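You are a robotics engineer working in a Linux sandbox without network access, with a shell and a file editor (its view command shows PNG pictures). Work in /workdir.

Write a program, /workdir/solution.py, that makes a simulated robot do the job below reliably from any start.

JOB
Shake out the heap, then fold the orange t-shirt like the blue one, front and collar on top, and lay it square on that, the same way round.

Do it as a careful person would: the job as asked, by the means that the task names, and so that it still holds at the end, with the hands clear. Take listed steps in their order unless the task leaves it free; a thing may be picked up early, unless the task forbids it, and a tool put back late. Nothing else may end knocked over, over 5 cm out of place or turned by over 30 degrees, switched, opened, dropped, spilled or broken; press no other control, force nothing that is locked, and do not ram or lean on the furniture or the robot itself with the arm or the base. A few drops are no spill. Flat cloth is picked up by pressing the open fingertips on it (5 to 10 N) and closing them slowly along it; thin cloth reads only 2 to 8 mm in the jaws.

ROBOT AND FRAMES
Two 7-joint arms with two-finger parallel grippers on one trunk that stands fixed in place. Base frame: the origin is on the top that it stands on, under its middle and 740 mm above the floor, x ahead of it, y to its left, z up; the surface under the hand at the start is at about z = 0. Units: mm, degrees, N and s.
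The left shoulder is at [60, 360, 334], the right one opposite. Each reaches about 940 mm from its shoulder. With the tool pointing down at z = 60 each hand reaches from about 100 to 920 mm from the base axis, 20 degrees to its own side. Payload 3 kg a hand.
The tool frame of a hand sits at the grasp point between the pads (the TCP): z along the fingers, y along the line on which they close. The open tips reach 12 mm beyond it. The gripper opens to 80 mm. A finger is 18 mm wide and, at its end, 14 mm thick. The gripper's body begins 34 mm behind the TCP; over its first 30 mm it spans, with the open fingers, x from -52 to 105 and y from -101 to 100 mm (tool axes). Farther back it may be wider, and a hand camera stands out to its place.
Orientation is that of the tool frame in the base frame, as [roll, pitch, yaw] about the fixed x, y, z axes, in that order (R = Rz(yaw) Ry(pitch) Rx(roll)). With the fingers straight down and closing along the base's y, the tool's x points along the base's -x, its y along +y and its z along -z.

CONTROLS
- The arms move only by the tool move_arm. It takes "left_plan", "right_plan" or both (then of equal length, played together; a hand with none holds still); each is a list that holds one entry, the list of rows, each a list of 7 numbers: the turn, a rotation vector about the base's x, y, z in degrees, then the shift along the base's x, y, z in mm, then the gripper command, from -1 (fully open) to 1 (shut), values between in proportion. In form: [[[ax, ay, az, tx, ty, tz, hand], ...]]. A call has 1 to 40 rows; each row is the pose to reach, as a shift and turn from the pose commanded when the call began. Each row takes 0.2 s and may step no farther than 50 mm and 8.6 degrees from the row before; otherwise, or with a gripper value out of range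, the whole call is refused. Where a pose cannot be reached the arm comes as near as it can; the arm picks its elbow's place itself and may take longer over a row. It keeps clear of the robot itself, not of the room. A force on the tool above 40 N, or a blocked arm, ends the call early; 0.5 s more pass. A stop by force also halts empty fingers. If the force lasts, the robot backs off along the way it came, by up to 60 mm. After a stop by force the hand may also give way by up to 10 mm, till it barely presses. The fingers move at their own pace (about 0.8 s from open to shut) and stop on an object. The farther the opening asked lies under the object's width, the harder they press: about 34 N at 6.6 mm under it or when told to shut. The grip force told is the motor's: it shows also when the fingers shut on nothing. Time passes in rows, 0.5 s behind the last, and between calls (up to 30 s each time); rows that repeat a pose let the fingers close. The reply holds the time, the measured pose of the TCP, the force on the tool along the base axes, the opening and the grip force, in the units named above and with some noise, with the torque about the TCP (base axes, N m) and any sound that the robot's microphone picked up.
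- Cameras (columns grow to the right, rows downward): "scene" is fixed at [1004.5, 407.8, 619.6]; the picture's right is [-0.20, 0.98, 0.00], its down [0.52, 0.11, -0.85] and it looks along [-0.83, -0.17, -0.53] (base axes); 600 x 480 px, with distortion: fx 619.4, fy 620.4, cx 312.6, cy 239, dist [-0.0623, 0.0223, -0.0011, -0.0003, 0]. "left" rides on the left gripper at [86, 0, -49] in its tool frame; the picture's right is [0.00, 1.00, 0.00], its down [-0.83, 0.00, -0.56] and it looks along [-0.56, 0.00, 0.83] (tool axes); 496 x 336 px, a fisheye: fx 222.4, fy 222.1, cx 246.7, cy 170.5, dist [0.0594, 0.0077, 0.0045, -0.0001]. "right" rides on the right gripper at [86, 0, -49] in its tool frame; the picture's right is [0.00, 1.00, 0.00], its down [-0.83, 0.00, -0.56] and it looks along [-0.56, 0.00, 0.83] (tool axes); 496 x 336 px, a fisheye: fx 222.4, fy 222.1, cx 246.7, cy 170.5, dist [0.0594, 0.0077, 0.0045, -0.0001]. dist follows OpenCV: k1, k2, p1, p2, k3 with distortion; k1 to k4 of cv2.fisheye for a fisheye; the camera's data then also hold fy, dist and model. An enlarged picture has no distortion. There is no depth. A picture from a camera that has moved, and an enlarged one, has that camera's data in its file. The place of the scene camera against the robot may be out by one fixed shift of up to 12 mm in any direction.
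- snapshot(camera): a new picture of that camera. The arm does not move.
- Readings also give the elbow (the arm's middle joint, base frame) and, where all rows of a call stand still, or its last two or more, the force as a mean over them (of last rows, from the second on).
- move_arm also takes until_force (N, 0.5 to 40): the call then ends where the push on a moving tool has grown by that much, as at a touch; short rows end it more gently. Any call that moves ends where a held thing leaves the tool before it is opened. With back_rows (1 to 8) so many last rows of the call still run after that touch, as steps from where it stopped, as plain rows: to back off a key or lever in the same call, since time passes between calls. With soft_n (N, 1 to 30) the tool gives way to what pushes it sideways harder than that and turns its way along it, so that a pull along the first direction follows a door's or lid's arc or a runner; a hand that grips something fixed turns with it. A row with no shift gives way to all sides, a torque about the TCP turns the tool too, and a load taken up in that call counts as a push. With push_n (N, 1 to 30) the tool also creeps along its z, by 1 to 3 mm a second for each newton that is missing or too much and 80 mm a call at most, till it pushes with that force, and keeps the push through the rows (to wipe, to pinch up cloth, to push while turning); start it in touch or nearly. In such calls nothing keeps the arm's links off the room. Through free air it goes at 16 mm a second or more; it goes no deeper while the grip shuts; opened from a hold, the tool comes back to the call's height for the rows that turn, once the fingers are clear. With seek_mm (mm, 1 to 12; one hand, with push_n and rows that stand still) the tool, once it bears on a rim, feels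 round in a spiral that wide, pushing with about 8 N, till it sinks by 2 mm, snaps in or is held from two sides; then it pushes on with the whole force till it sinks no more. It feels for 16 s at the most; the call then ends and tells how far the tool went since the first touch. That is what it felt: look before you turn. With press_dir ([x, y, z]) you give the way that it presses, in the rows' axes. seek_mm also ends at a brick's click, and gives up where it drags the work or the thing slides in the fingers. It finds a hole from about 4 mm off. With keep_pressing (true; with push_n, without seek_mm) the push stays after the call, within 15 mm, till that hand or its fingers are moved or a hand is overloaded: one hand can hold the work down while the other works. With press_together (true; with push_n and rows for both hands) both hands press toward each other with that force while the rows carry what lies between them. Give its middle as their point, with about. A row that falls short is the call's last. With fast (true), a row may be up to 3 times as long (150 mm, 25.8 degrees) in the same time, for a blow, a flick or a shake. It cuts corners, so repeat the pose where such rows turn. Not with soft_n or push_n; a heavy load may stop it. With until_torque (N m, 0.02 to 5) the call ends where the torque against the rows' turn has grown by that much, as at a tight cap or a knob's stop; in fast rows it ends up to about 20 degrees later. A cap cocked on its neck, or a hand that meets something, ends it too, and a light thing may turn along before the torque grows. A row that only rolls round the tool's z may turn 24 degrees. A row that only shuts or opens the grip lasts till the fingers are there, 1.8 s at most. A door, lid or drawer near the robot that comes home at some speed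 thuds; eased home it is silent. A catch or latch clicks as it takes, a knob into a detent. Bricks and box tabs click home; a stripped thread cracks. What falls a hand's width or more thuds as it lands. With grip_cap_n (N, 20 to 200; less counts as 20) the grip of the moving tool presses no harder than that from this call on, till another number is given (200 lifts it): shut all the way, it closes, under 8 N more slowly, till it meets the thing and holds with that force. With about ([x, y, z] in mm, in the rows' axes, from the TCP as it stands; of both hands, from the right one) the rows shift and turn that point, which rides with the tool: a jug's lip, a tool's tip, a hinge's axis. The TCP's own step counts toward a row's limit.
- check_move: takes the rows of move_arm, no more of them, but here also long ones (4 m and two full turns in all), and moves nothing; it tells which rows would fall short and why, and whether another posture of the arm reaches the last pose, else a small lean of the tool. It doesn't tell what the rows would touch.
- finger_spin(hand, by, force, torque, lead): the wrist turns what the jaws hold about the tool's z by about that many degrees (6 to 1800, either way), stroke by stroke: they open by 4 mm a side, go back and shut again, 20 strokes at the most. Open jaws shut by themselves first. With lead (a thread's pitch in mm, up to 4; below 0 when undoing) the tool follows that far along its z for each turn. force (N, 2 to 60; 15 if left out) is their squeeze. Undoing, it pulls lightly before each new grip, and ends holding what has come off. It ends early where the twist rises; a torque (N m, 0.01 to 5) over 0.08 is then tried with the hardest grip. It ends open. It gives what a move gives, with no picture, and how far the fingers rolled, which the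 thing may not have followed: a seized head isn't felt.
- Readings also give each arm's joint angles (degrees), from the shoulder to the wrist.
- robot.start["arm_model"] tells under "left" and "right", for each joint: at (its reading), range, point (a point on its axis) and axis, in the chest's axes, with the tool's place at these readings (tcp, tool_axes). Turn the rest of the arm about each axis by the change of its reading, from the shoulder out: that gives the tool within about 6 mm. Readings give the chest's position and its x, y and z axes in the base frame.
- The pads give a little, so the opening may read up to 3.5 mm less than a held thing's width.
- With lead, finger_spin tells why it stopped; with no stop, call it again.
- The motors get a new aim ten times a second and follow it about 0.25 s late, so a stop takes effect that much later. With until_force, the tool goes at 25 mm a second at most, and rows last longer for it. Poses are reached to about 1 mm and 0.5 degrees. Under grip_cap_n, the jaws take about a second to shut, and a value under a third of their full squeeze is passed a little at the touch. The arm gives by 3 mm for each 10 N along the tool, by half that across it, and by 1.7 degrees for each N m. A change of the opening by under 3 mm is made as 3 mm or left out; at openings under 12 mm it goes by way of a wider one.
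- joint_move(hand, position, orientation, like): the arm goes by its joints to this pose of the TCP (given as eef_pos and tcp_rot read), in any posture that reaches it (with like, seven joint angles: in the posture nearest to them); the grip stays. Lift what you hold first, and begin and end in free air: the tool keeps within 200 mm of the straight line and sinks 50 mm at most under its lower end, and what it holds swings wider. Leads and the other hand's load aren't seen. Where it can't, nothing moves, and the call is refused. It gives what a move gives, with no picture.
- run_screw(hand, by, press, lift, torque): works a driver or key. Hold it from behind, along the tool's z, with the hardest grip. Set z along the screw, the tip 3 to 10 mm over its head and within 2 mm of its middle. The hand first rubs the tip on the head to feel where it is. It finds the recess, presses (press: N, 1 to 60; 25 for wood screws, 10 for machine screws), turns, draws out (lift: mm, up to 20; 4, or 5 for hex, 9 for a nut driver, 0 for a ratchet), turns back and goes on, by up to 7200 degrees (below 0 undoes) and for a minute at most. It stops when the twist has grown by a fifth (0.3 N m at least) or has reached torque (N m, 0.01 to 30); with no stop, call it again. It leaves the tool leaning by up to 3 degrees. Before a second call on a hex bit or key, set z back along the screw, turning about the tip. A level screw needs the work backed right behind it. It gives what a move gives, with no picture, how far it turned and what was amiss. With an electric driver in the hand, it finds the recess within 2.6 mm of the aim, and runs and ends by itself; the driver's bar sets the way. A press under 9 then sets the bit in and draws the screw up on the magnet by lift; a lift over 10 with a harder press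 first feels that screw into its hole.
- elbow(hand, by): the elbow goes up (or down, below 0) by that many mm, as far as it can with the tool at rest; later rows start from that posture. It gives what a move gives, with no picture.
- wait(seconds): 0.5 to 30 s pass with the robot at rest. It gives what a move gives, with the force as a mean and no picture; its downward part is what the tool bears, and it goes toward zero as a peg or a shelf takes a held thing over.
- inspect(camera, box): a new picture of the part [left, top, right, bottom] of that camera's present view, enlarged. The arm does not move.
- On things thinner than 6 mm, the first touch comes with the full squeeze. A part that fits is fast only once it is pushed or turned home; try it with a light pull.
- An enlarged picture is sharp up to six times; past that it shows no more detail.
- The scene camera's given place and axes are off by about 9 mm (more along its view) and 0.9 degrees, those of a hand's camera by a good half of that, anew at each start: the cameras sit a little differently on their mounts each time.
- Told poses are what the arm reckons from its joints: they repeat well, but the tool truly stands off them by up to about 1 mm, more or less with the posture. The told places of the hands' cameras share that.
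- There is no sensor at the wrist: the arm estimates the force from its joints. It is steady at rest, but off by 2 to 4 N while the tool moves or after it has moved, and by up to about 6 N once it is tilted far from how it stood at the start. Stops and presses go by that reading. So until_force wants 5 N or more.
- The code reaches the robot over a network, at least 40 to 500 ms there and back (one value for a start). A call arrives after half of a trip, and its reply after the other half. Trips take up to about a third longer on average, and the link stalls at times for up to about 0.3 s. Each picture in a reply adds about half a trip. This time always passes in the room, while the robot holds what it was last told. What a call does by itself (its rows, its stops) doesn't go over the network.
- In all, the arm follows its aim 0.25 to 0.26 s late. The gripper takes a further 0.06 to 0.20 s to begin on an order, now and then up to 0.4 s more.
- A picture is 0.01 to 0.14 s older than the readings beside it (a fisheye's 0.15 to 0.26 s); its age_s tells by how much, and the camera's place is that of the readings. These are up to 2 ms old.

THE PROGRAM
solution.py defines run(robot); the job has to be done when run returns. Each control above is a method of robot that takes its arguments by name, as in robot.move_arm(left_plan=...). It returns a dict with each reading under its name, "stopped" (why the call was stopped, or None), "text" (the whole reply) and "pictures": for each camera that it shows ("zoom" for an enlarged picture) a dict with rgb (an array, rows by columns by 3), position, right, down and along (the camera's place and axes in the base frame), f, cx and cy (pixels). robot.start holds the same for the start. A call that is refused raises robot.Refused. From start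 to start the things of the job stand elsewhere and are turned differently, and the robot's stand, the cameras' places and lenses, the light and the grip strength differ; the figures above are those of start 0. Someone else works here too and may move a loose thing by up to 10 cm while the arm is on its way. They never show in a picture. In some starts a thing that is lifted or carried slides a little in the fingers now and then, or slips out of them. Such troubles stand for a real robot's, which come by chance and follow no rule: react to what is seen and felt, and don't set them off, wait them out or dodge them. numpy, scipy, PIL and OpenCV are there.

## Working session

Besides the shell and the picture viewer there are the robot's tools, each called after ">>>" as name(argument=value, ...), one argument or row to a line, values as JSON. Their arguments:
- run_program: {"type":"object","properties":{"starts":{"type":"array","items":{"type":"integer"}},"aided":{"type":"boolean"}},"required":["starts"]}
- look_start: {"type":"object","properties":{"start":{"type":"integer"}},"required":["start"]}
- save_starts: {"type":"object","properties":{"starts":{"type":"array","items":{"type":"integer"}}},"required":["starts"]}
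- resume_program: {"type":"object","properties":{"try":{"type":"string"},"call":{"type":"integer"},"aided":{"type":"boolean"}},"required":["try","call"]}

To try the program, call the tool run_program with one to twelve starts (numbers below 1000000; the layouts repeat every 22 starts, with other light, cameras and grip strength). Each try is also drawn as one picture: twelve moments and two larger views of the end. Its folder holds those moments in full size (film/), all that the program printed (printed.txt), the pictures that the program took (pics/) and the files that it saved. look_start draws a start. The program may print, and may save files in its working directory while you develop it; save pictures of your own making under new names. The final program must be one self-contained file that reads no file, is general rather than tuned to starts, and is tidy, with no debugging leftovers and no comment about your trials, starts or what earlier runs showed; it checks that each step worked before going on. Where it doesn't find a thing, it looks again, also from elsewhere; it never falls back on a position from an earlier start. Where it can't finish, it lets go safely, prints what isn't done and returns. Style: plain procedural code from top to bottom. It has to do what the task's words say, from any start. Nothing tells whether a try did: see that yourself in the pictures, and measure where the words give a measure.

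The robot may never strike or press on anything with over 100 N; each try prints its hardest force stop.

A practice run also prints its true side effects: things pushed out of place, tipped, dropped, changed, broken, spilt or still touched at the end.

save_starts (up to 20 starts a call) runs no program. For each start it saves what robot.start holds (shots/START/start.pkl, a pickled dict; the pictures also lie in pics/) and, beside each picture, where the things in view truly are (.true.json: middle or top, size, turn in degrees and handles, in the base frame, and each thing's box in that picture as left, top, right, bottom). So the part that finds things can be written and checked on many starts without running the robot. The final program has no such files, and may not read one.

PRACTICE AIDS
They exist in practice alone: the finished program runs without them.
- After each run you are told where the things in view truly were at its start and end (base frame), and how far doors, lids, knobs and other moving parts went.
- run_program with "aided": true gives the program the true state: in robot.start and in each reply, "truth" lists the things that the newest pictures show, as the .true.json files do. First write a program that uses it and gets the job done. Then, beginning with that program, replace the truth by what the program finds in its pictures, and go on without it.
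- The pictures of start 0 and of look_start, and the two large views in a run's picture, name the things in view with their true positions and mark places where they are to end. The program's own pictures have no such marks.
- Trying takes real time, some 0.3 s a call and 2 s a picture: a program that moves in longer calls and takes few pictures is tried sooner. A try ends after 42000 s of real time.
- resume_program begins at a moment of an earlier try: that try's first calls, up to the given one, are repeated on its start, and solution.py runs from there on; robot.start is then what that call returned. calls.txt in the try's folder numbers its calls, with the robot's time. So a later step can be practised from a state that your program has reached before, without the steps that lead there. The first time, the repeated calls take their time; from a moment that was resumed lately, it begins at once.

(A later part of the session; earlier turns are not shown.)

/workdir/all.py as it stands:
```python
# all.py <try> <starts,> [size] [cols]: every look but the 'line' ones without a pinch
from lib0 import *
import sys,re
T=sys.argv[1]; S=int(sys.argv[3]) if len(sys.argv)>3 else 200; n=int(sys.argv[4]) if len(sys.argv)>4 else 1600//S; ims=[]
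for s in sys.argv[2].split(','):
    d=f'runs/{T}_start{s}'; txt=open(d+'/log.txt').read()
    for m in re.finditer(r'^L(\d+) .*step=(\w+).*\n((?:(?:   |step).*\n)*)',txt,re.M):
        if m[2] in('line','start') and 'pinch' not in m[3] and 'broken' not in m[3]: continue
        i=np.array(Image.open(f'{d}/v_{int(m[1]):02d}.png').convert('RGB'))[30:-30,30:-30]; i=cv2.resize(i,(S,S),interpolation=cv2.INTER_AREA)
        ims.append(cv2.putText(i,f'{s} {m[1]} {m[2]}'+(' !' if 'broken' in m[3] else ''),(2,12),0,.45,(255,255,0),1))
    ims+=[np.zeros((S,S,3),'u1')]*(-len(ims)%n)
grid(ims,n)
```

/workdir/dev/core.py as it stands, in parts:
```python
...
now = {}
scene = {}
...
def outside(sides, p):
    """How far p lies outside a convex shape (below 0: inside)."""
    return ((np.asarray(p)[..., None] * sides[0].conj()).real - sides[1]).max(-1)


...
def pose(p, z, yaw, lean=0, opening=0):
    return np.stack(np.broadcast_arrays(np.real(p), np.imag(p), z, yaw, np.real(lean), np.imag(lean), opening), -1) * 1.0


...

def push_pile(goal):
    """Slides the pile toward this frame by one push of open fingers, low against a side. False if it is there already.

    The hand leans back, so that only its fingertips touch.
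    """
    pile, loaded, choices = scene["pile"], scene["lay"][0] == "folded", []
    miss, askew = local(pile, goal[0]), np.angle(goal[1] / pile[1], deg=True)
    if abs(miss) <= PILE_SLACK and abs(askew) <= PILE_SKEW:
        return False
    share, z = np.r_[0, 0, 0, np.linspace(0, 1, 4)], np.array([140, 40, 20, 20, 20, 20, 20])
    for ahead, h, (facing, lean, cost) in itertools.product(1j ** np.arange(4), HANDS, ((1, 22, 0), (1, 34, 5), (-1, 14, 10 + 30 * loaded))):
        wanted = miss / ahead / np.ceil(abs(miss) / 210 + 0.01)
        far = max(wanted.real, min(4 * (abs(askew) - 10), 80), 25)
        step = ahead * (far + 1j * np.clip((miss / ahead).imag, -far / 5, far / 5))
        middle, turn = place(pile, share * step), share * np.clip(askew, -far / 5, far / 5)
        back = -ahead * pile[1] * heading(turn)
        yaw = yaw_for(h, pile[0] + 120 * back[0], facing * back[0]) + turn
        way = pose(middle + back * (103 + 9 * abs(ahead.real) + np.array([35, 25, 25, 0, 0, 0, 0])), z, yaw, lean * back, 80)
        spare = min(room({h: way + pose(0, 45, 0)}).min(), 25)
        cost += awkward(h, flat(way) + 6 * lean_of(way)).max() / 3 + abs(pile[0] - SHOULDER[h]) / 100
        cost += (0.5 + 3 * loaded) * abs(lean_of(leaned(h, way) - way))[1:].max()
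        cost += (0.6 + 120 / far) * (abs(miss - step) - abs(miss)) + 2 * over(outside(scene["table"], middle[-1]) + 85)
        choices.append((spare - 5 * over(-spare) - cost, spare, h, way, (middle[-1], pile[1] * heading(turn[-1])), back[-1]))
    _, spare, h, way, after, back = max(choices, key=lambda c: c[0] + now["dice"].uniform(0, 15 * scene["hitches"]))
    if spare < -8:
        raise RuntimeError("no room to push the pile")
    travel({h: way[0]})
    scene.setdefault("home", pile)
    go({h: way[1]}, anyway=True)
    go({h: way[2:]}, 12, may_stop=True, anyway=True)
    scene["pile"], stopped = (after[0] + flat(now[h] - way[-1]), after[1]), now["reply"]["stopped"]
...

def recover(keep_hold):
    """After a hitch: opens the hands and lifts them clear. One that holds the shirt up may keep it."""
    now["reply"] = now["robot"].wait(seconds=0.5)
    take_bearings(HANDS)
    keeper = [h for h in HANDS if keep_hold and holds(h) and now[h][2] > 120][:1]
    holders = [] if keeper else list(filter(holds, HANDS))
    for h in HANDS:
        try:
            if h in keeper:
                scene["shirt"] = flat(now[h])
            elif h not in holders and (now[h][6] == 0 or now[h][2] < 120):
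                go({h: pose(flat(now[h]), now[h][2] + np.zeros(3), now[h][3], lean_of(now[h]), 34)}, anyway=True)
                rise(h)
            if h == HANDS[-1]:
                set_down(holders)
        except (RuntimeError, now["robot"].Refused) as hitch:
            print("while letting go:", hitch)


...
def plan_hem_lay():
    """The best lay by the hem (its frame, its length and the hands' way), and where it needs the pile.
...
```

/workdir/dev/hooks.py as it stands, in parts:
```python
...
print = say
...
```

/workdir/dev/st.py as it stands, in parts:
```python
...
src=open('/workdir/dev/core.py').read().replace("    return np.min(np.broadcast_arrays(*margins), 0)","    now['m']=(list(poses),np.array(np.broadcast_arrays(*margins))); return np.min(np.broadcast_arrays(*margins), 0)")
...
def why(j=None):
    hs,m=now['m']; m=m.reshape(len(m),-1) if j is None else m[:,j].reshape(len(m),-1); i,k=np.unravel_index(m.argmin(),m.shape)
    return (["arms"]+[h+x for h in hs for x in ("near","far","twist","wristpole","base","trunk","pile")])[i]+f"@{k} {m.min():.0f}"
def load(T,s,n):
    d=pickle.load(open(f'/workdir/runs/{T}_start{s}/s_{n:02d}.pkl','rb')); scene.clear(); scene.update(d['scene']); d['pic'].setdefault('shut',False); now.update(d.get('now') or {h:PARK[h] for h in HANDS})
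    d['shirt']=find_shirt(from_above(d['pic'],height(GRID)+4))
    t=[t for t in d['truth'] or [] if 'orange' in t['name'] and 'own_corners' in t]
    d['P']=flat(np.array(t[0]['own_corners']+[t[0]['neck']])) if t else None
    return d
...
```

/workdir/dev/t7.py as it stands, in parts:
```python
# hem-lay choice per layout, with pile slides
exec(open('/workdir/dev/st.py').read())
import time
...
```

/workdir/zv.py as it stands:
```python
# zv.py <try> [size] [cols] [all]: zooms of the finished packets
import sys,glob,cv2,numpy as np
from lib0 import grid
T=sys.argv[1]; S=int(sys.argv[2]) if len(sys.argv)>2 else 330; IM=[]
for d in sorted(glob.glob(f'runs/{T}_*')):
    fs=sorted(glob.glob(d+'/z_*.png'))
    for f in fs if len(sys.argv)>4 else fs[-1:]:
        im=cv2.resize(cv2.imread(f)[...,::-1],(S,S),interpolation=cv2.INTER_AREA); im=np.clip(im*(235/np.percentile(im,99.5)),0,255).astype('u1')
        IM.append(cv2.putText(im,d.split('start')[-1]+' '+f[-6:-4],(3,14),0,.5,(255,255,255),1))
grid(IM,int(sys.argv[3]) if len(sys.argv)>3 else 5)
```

```bash
cd /workdir; grep -E "variant|folded |broken|pushed t|Not done|^end|Trace|NOROOM|time limit|HOOK|crosswise" runs/068_*/log.txt | cut -c15-175; python3 zv.py 068 400 3
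```

```text
1255/log.txt:variant TILT 24
1255/log.txt:   pushed t=137 c=66 goal (492,-277)@147 thought (261,-448)@147 l[460, 570, 340, -50, 0, 0] op 33.9 r[335, -494, 442, -30, 25, -12] op 79.8
1255/log.txt:step broken off: no room to push the pile
1255/log.txt:step broken off: no room to push the pile
1255/log.txt:step broken off: no room to push the pile
1255/log.txt:time limit
1255/log.txt:end t=511 c=246 real=3393
1257/log.txt:variant TILT 0
1257/log.txt:   pushed t=51 c=26 goal (495,15)@-120 thought (465,-20)@-117 l[460, 571, 340, -50, 0, 0] op 80.2 r[531, -44, 442, -30, 19, -11] op 80.2
1257/log.txt:   pushed t=74 c=37 goal (495,15)@-118 thought (495,21)@-118 l[462, -36, 442, -120, -11, -19] op 80.2 r[460, -570, 340, 50, 0, 0] op 80.2
1257/log.txt:L12 t=380 c=159 real=2019 step=folded mid (493,20) area 27 print 4888 whole True held []
1257/log.txt:   folded NO size (204,176) fill 0.76 jut [17, 11, 13, 8] at (-2,2)@-4 9
1257/log.txt:   pushed t=393 c=164 goal (390,16)@-120 thought (405,44)@-120 l[461, 570, 340, -50, 0, 0] op 30.4 r[533, -30, 140, -30, 19, -11] op 80.2
1257/log.txt:   folded OK size (206,170) fill 0.85 jut [7, 3, 5, 15] at (-23,-3)@9 38
1257/log.txt:   pushed t=412 c=173 goal (390,16)@-120 thought (390,16)@-117 l[461, 156, 140, 63, 10, 20] op 80.2 r[460, -570, 340, 50, 0, 0] op 80.2
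1257/log.txt:   folded OK size (204,171) fill 0.85 jut [7, 3, 5, 17] at (-11,14)@4 21
1257/log.txt:The orange t-shirt lies folded on the blue one.
1257/log.txt:end t=419 c=178 real=2086
1259/log.txt:variant TILT 0
1259/log.txt:   sleeve, crosswise False
1259/log.txt:time limit
1259/log.txt:end t=509 c=227 real=3366
1261/log.txt:variant TILT 24
1261/log.txt:   pushed t=50 c=28 goal (525,0)@-138 thought (495,37)@-130 l[533, -6, 442, -45, 16, -16] op 79.9 r[460, -570, 340, 50, 0, 0] op 79.9
1261/log.txt:L10 t=310 c=141 real=1977 step=folded mid (505,40) area 31 print 4106 whole True held []
1261/log.txt:   folded NO size (196,187) fill 0.85 jut [8, 16, 5, 3] at (11,2)@-9 24
1261/log.txt:time limit
1261/log.txt:end t=310 c=142 real=1978
1262/log.txt:variant TILT 24
1262/log.txt:   sleeve, crosswise True
1262/log.txt:   sleeve, crosswise False
1262/log.txt:time limit
1262/log.txt:end t=568 c=232 real=3393
1263/log.txt:variant TILT 0
1263/log.txt:   pushed t=47 c=26 goal (511,104)@-152 thought (517,98)@-138 l[458, 73, 442, -150, -19, -11] op 80.0 r[460, -571, 341, 50, 0, 0] op 80.0
1263/log.txt:L11 t=325 c=144 real=1911 step=folded mid (524,102) area 29 print 3681 whole True held []
1263/log.txt:   folded OK size (190,179) fill 0.85 jut [9, 10, 2, 10] at (-11,3)@2 15
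1263/log.txt:   pushed t=336 c=149 goal (420,44)@-152 thought (423,41)@-152 l[562, 114, 140, 28, 19, 10] op 80.0 r[460, -571, 340, 50, 0, 0] op 30.2
1263/log.txt:   folded OK size (189,180) fill 0.85 jut [4, 7, 4, 15] at (-14,1)@3 18
1263/log.txt:The orange t-shirt lies folded on the blue one.
1263/log.txt:end t=338 c=153 real=1950
1264/log.txt:variant TILT 0
1264/log.txt:   pushed t=51 c=26 goal (548,177)@-118 thought (551,187)@-119 l[602, 208, 442, 30, 19, 11] op 80.0 r[460, -570, 340, 50, 0, 0] op 80.0
1264/log.txt:L10 t=327 c=135 real=1820 step=folded mid (562,198) area 33 print 4400 whole True held []
1264/log.txt:   folded NO size (207,192) fill 0.82 jut [18, 11, 4, 6] at (-19,8)@2 21
1264/log.txt:time limit
1264/log.txt:end t=327 c=136 real=1821
1266/log.txt:variant TILT 24
1266/log.txt:   pushed t=50 c=26 goal (512,142)@-128 thought (500,156)@-127 l[466, 101, 443, -135, -15, -15] op 80.0 r[460, -571, 340, 50, 0, 0] op 80.0
1266/log.txt:   sleeve, crosswise True
1266/log.txt:time limit
1266/log.txt:end t=458 c=199 real=3187
1268/log.txt:variant TILT 24
1268/log.txt:   pushed t=49 c=26 goal (552,37)@-135 thought (558,34)@-121 l[508, -5, 443, -135, -15, -15] op 79.9 r[460, -571, 340, 50, 0, 0] op 79.9
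1268/log.txt:step broken off: stopped in row 2 (left hand): the arm was blocked (arm near the other arm); the commanded pose is now the measured one
1268/log.txt:time limit
1268/log.txt:end t=579 c=237 real=2943
1271/log.txt:variant TILT 24
1271/log.txt:   pushed t=128 c=66 goal (559,-207)@136 thought (480,-384)@137 l[460, 571, 340, -50, 0, 0] op 34.4 r[510, -332, 442, 45, 15, 15] op 80.1
1271/log.txt:   pushed t=149 c=76 goal (559,-207)@136 thought (584,-230)@137 l[460, 571, 340, -50, 0, 0] op 34.4 r[621, -180, 443, 45, 16, 16] op 80.1
1271/log.txt:L12 t=319 c=157 real=1797 step=folded mid (603,-235) area 30 print 3862 whole True held []
1271/log.txt:   folded NO size (203,171) fill 0.87 jut [21, 3, 4, 5] at (-16,-14)@-12 35
1271/log.txt:time limit
1271/log.txt:end t=319 c=158 real=1798
```

View /tmp/m.png

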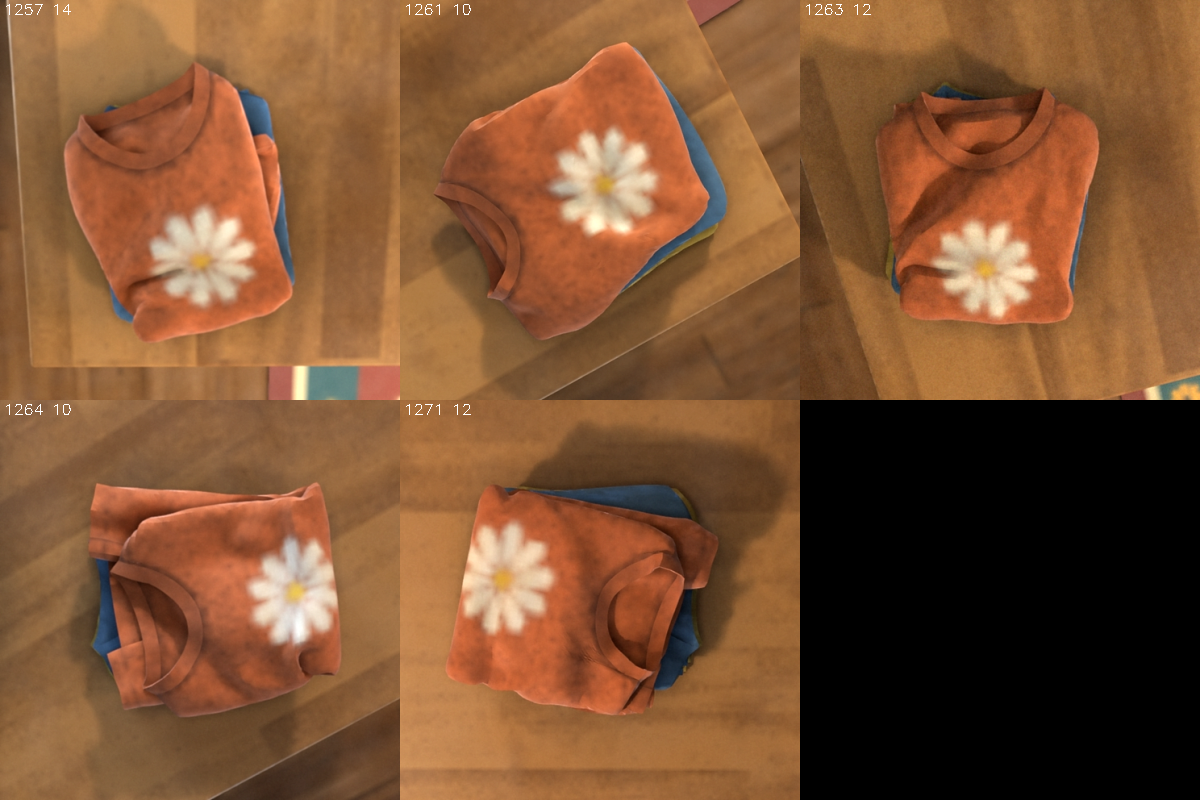

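```bash
cd /workdir; ls -l --time-style=+%H:%M runs/068_*/log.txt runs/067_*/log.txt | awk '{print $6,$7}' | tr '\n' ' ' | sed 's/runs\///g; s/\/log.txt//g'; echo; for s in 1257 1261 1263 1264 1271; do echo == $s; grep -B5 -A6 "   hang" runs/068_start$s/log.txt | grep -E "pinch|widths|hang|true" | sed 's/, 0, 0, 0, 0, 0, 0//g' | cut -c1-290; done; python3 all.py 068 1259,1262,1266,1268 170
```

```text
11:34 067_start1232 11:35 067_start1233 11:48 067_start1234 11:15 067_start1235 11:34 067_start1236 11:15 067_start1239 11:14 067_start1241 11:15 067_start1242 11:15 067_start1244 11:36 067_start1245 11:47 067_start1248 12:07 067_start1250 13:09 068_start1255 12:47 068_start1257 13:08 068_start1259 12:45 068_start1261 13:09 068_start1262 12:45 068_start1263 12:43 068_start1264 13:06 068_start1266 13:01 068_start1268 12:42 068_start1271 
== 1257
   pinch t=360 c=147 l[352, 75, 18, -94, -5, 16] op 6.1 r[343, -49, 18, 86, -7, -16] op 7.2 [z21.5 F1 [z19.0 F4 [z21.7 F1 [z18.6 F2
   hang [[[-18, 28, 87], [-41, -10, 94], [-4, -58, 164], [-9, -25, 155], [6, 4, 66], [-7, -2, 176]]]
   true [[[62, 41, 54], [45, -19, 51], [6, -51, 67], [9, -24, 64], [89, 15, 42], [-18, 1, 59]]] [([[-99, 62, 66], [-91, -66, 74], [106, -32, 49], [66, 86, 45]], 86.0, 0.26)] [([496.0, 18.0, 30.0], 152.0)] (492,17)@-118
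== 1261
   widths [[87, 84, 84, 81, 0], [89, 87, 89, 87, 0]] [[[0, -7, 45], [9, 30, 58], [-112, 22, 29], [-112, -19, 54], [2, 4, 43], [-90, -1, 40]]]
   pinch t=292 c=129 l[354, 103, 17, -78, -8, 9] op 6.9 r[382, -32, 16, 102, -3, -14] op 3.6 [z20.9 F1 [z18.8 F4 [z22.5 F6 [z19.0 F2 [z21.0 F2 [z16.9 F0 [z21.0 F1 [z15.9 F2
   hang [[[-25, 29, 71], [-30, -50, 94], [1, -26, 204], [-11, -1, 113], [21, -24, 46], [-4, -6, 162]]]
   true [[[76, 35, 43], [55, -58, 47], [-34, -26, 54], [59, 2, 50], [106, -26, 21], [4, -7, 56]]] [([[-86, -72, 75], [110, -78, 24], [110, 77, 42], [-77, 60, 55]], 82.0, 0.28)] [([520.0, 50.0, 30.0], 139.0)] (516,47)@-129
== 1263
   widths [[90, 80, 77, 77, 0], [88, 86, 81, 82, 0]] [[[18, 0, 43], [1, 23, 42], [-92, 5, 48], [-83, -10, 62], [-9, 8, 42], [-88, 1, 43]]]
   pinch t=306 c=132 l[368, 127, 17, -70, -8, 4] op 5.2 r[412, 4, 17, 110, -2, -11] op 6.7 [z20.2 F-0 [z17.5 F0 [z20.9 F0 [z18.8 F5
   hang [[[-22, 28, 72], [-17, -17, 78], [14, -6, 164], [-10, 11, 158], [-4, 1, 77], [-8, 0, 175]]]
   true [[[76, 39, 49], [62, -14, 60], [-3, -2, 72], [0, 13, 53], [76, 10, 51], [-19, 3, 56]]] [([[-102, 59, 68], [-95, -70, 63], [69, -76, 52], [69, 81, 52]], 81.0, 0.25)] [([520.0, 99.0, 30.0], 133.0)] (514,97)@-137
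== 1264
   widths [[88, 86, 85, 87, 0], [85, 86, 86, 83, 0]] [[[33, -17, 2], [29, 56, 2], [-83, -24, 6], [-77, 9, 26], [-6, 2, 2], [-86, 0, 15]]]
   pinch t=305 c=123 l[482, -70, 17, -120, 0, 12] op 7.3 r[414, -190, 18, 60, -12, -8] op 7.3 [z20.9 F1 [z19.3 F8 [z21.1 F-0 [z19.2 F6
   hang [[[-15, 45, 68], [-12, -53, 65], [8, 27, 172], [-13, -11, 172], [-1, 13, 97], [-5, 0, 182]]]
   true [[[73, 61, 57], [88, -45, 54], [-20, 32, 67], [-22, -2, 50], [49, 28, 50], [-32, 5, 54]]] [([[-95, -86, 58], [81, -87, 50], [63, 98, 54], [-116, 67, 63]], 78.0, 0.28)] [([552.0, 185.0, 30.0], 151.0)] (549,185)@-120
== 1271
   widths [[86, 83, 84, 78, 0], [87, 91, 92, 92, 0]] [[[42, -17, 4], [24, 38, 7], [-87, 8, 28], [-77, -28, 11], [-3, -6, 2], [-82, -5, 15]]]
   pinch t=301 c=145 l[414, 131, 17, -55, -11, 5] op 7.3 r[493, 18, 17, 125, 1, -12] op 7.8 [z20.6 F1 [z18.9 F6 [z20.5 F2 [z19.1 F7
   hang [[[-18, 34, 55], [-11, -51, 69], [-14, -15, 163], [-5, 22, 159], [10, 4, 74], [-6, -1, 172]]]
   true [[[91, 8, 52], [45, -82, 57], [-22, -23, 46], [-7, 10, 62], [60, -29, 52], [-30, -7, 54]]] [([[-130, -66, 54], [45, -99, 50], [96, 45, 46], [-81, 85, 56]], 81.0, 0.27)] [([583.0, -233.0, 30.0], 44.0)] (582,-228)@136
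```

View /tmp/m.png

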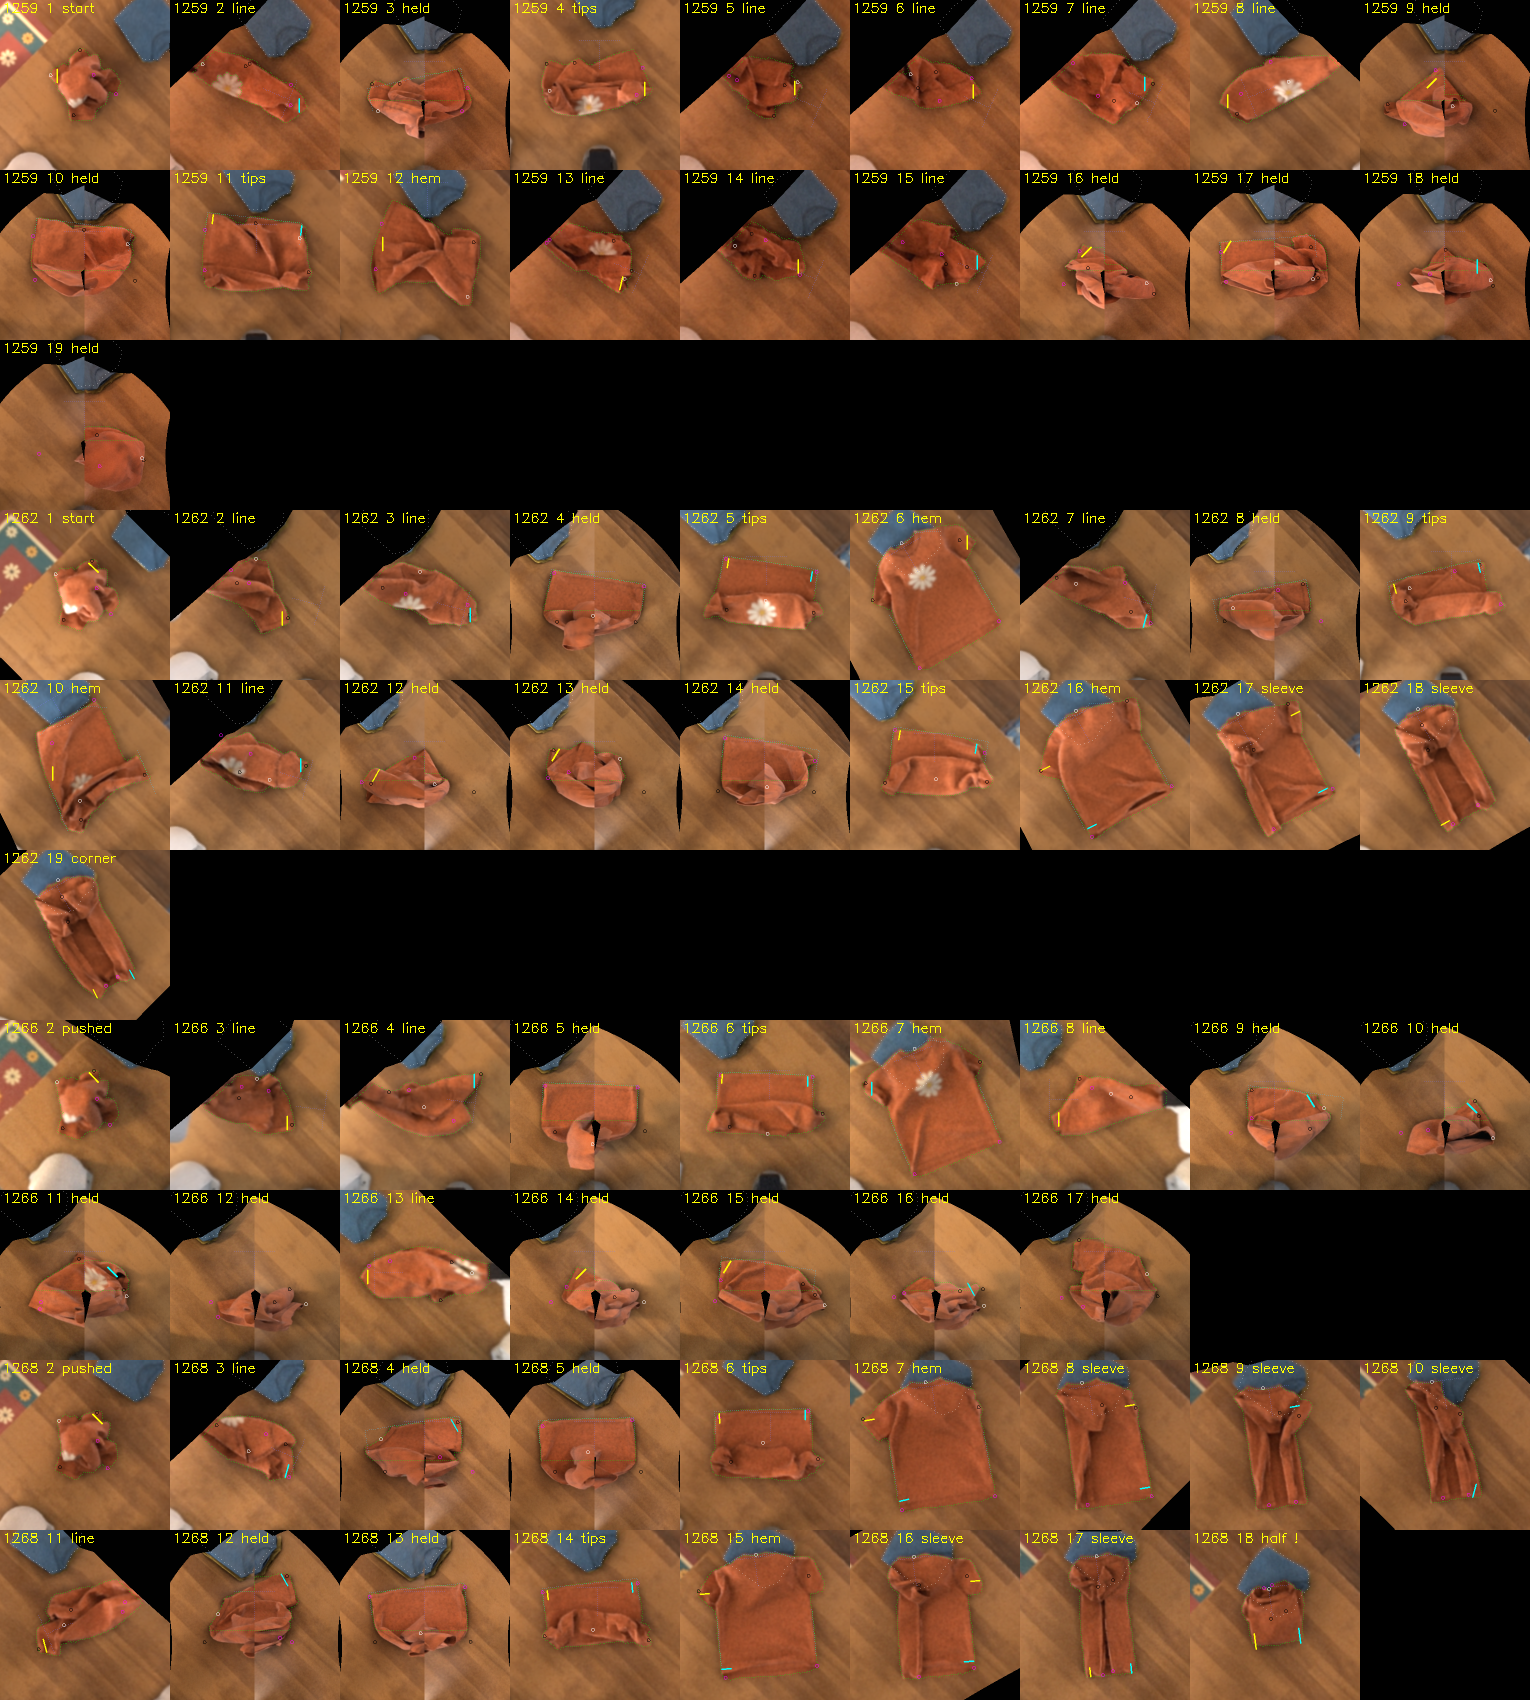

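```bash
cd /workdir; tail -12 runs/068_start1268/log.txt | cut -c1-330; grep -h -A2 "step=tips " runs/068_*/log.txt | grep -E "fit|flat hem|step" | awk '/step/{printf "\n%s %s %s", $1,$9,$11} /fit/{printf " fit %s",$3} /flat/{printf " FLAT"}' | sort -k5 -n | head -9; echo; grep -h "   top " runs/06[278]_*/log.txt | cut -c1-100; cat > /tmp/t.py <<'EOF'
exec(open('/workdir/dev/st.py').read())
code=src[src.index('def push_pile'):src.index('def recover')].replace("        choices.append((spare","        print(ahead.round(), h, facing, lean, round(far), 'spare', round(spare), why(), 'edge', round(outside(scene['table'], middle[-1])), round(cost)) if spare>-90 else 0\n        choices.append((spare")
exec(code.replace("way + pose(0, 45, 0)","way").replace("    share, z =","    scene['pile_top']=0\n    share, z ="))
d=load('068',1255,6); now['dice']=np.random.default_rng(0); now['reply']={'stopped':None}
travel=go=follow_pile=view_of=lambda *a,**k: None
need=plan_hem_lay()[1]; print(scene['pile'], need); push_pile(need)
EOF
python3 /tmp/t.py
```

```text
   pinch t=507 c=208 l[482, -110, 17, -175, 12, 1] op 3.6 r[240, -92, 14, 5, 0, 0] op 2.2 [z17.9 F3 [z18.1 F4 [z15.4 F0 [z15.2 F3
   release t=509 c=209 l[474, 39, 71, -175, 12, 1] op 3.6 r[234, -26, 30, 5, 0, 0] op 2.2
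L17 t=518 c=214 real=2659 step=sleeve mid (378,36) area 56 print 0 whole True held []
   widths [[100, 98, 70, 76, 78, 79, 81, 79, 79, 79, 77], [87, 81, 76, 68, 71, 73, 73, 73, 75, 77, 77]] [[[-362, -7, 24], [-371, 25, 18], [-106, 15, 43], [-90, -31, 62], [-14, 11, 45], [-177, 3, 22]]]
   pinch t=554 c=227 l[219, 81, 16, -85, 0, 0] op 3.2 r[231, -42, 15, 95, 0, 0] op 4.1 [z17.8 F7 [z18.4 F8 [z18.5 F3 STOP [z17.9 F8 [z18.6 F4 STOP [z18.0 F8 [z16.4 F4 [z16.3 F4
   release t=557 c=228 l[523, 108, 79, -85, -1, 10] op 2.9 r[535, -18, 79, 95, 1, -10] op 4.1
L18 t=565 c=233 real=2934 step=half mid (470,45) area 29 print 0 whole True held []
   widths [[105, 96, 88, 83, 0, 0, 0, 0, 0, 0, 0], [86, 81, 76, 76, 0, 0, 0, 0, 0, 0, 0]] [[[4, 4, 50], [-2, 30, 57], [-95, 16, 36], [-77, -29, 52], [-6, 14, 43], [-91, 5, 38]]]
step broken off: stopped in row 2 (left hand): the arm was blocked (arm near the other arm); the commanded pose is now the measured one
   recover t=578 c=236 l[390, 109, 136, -83, -7, 12] op 46.1 r[409, -31, 137, 97, -4, -13] op 45.6 []
time limit
end t=579 c=237 real=2943

L4 47 2662 fit 0.53
L11 66 0 fit 0.76 FLAT
L15 52 0 fit 0.81 FLAT
L9 45 0 fit 0.89 FLAT
L5 56 4444 fit 0.90 FLAT
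L5 57 5362 fit 0.91 FLAT
L14 55 0 fit 0.94 FLAT
L5 58 0 fit 0.95 FLAT

   top (23,2)@1 True [[156, 201, 189], [188, 210, 189]]
   top (19,1)@-0 True [[181, 201, 183], [160, 160, 165]]
   top (13,-2)@-2 True [[154, 221, 206], [154, 193, 207]]
   top (16,-6)@-1 True [[200, 202, 187], [174, 197, 179]]
   top (26,6)@-0 True [[143, 176, 183], [160, 185, 180]]
   top (30,7)@1 True [[147, 187, 180], [125, 147, 167]]
   top (22,-0)@-2 True [[180, 171, 162], [204, 200, 189]]
   top (12,-9)@-3 True [[163, 207, 191], [175, 204, 186]]
   top (22,3)@-1 True [[140, 177, 185], [150, 179, 194]]
   top (23,10)@-0 True [[135, 153, 187], [203, 194, 184]]
   top (2,6)@-0 True [[179, 181, 182], [154, 175, 163]]
   top (21,6)@0 True [[158, 189, 177], [206, 199, 187]]
   top (16,-2)@-1 True [[185, 206, 186], [167, 187, 175]]
   top (24,-4)@-3 True [[136, 154, 173], [171, 167, 156]]
   top (-1,15)@2 True [[169, 214, 196], [152, 211, 201]]
   top (12,-9)@-2 True [[149, 194, 196], [147, 189, 177]]
   top (17,-9)@-3 True [[178, 204, 183], [153, 180, 171]]
   top (8,-18)@-3 True [[118, 152, 173], [182, 176, 157]]
   top (14,-6)@-3 True [[162, 186, 163], [172, 165, 156]]
   top (1,8)@0 True [[162, 164, 170], [174, 197, 179]]
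   top (-28,-49)@-11 False [[0, 0, 163], [0, 0, 22]]
   top (7,10)@2 True [[160, 180, 166], [142, 156, 161]]
   top (20,-11)@-2 True [[125, 149, 168], [177, 184, 173]]
   top (-61,-27)@-8 False [[134, 138, 142], [92, 95, 95]]
   top (15,-11)@-2 True [[141, 165, 185], [177, 169, 157]]
   top (19,-4)@-1 True [[163, 186, 172], [178, 204, 179]]
   top (12,-13)@-2 True [[161, 218, 213], [162, 214, 212]]
   top (24,-7)@-1 True [[183, 180, 159], [137, 162, 177]]
   top (22,16)@2 True [[167, 212, 197], [139, 141, 151]]
   top (14,-15)@-2 True [[160, 183, 188], [169, 184, 184]]
   top (14,7)@1 True [[166, 187, 170], [127, 170, 171]]
(np.complex128(258.9481430118382-440.77939848351457j), np.complex128(-0.8343493885580455+0.551235972894382j)) (np.complex128(491.62950903902254-276.62950903902254j), np.complex128(-0.8343493885580454+0.5512359728943819j))
(1+0j) right 1 22 25 spare 25 rightpile@2 87 edge -228 32
(1+0j) right 1 34 25 spare 25 rightpile@2 96 edge -228 37
(1+0j) right -1 14 25 spare 25 righttwist@0 78 edge -228 42
1j left 1 22 25 spare -40 lefttwist@6 -40 edge -192 134
1j left 1 34 25 spare -32 lefttwist@6 -32 edge -192 131
1j left -1 14 25 spare 25 arms@6 43 edge -192 152
1j right 1 22 25 spare 25 rightnear@6 31 edge -192 120
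1j right 1 34 25 spare 25 rightnear@6 96 edge -192 125
1j right -1 14 25 spare -82 righttwist@0 -82 edge -192 134
(-0-1j) right 1 22 133 spare -63 rightnear@5 -63 edge -203 -137
(-0-1j) right 1 34 133 spare -32 rightnear@5 -32 edge -203 -157
(-0-1j) right -1 14 133 spare -78 rightnear@4 -78 edge -203 -118
```

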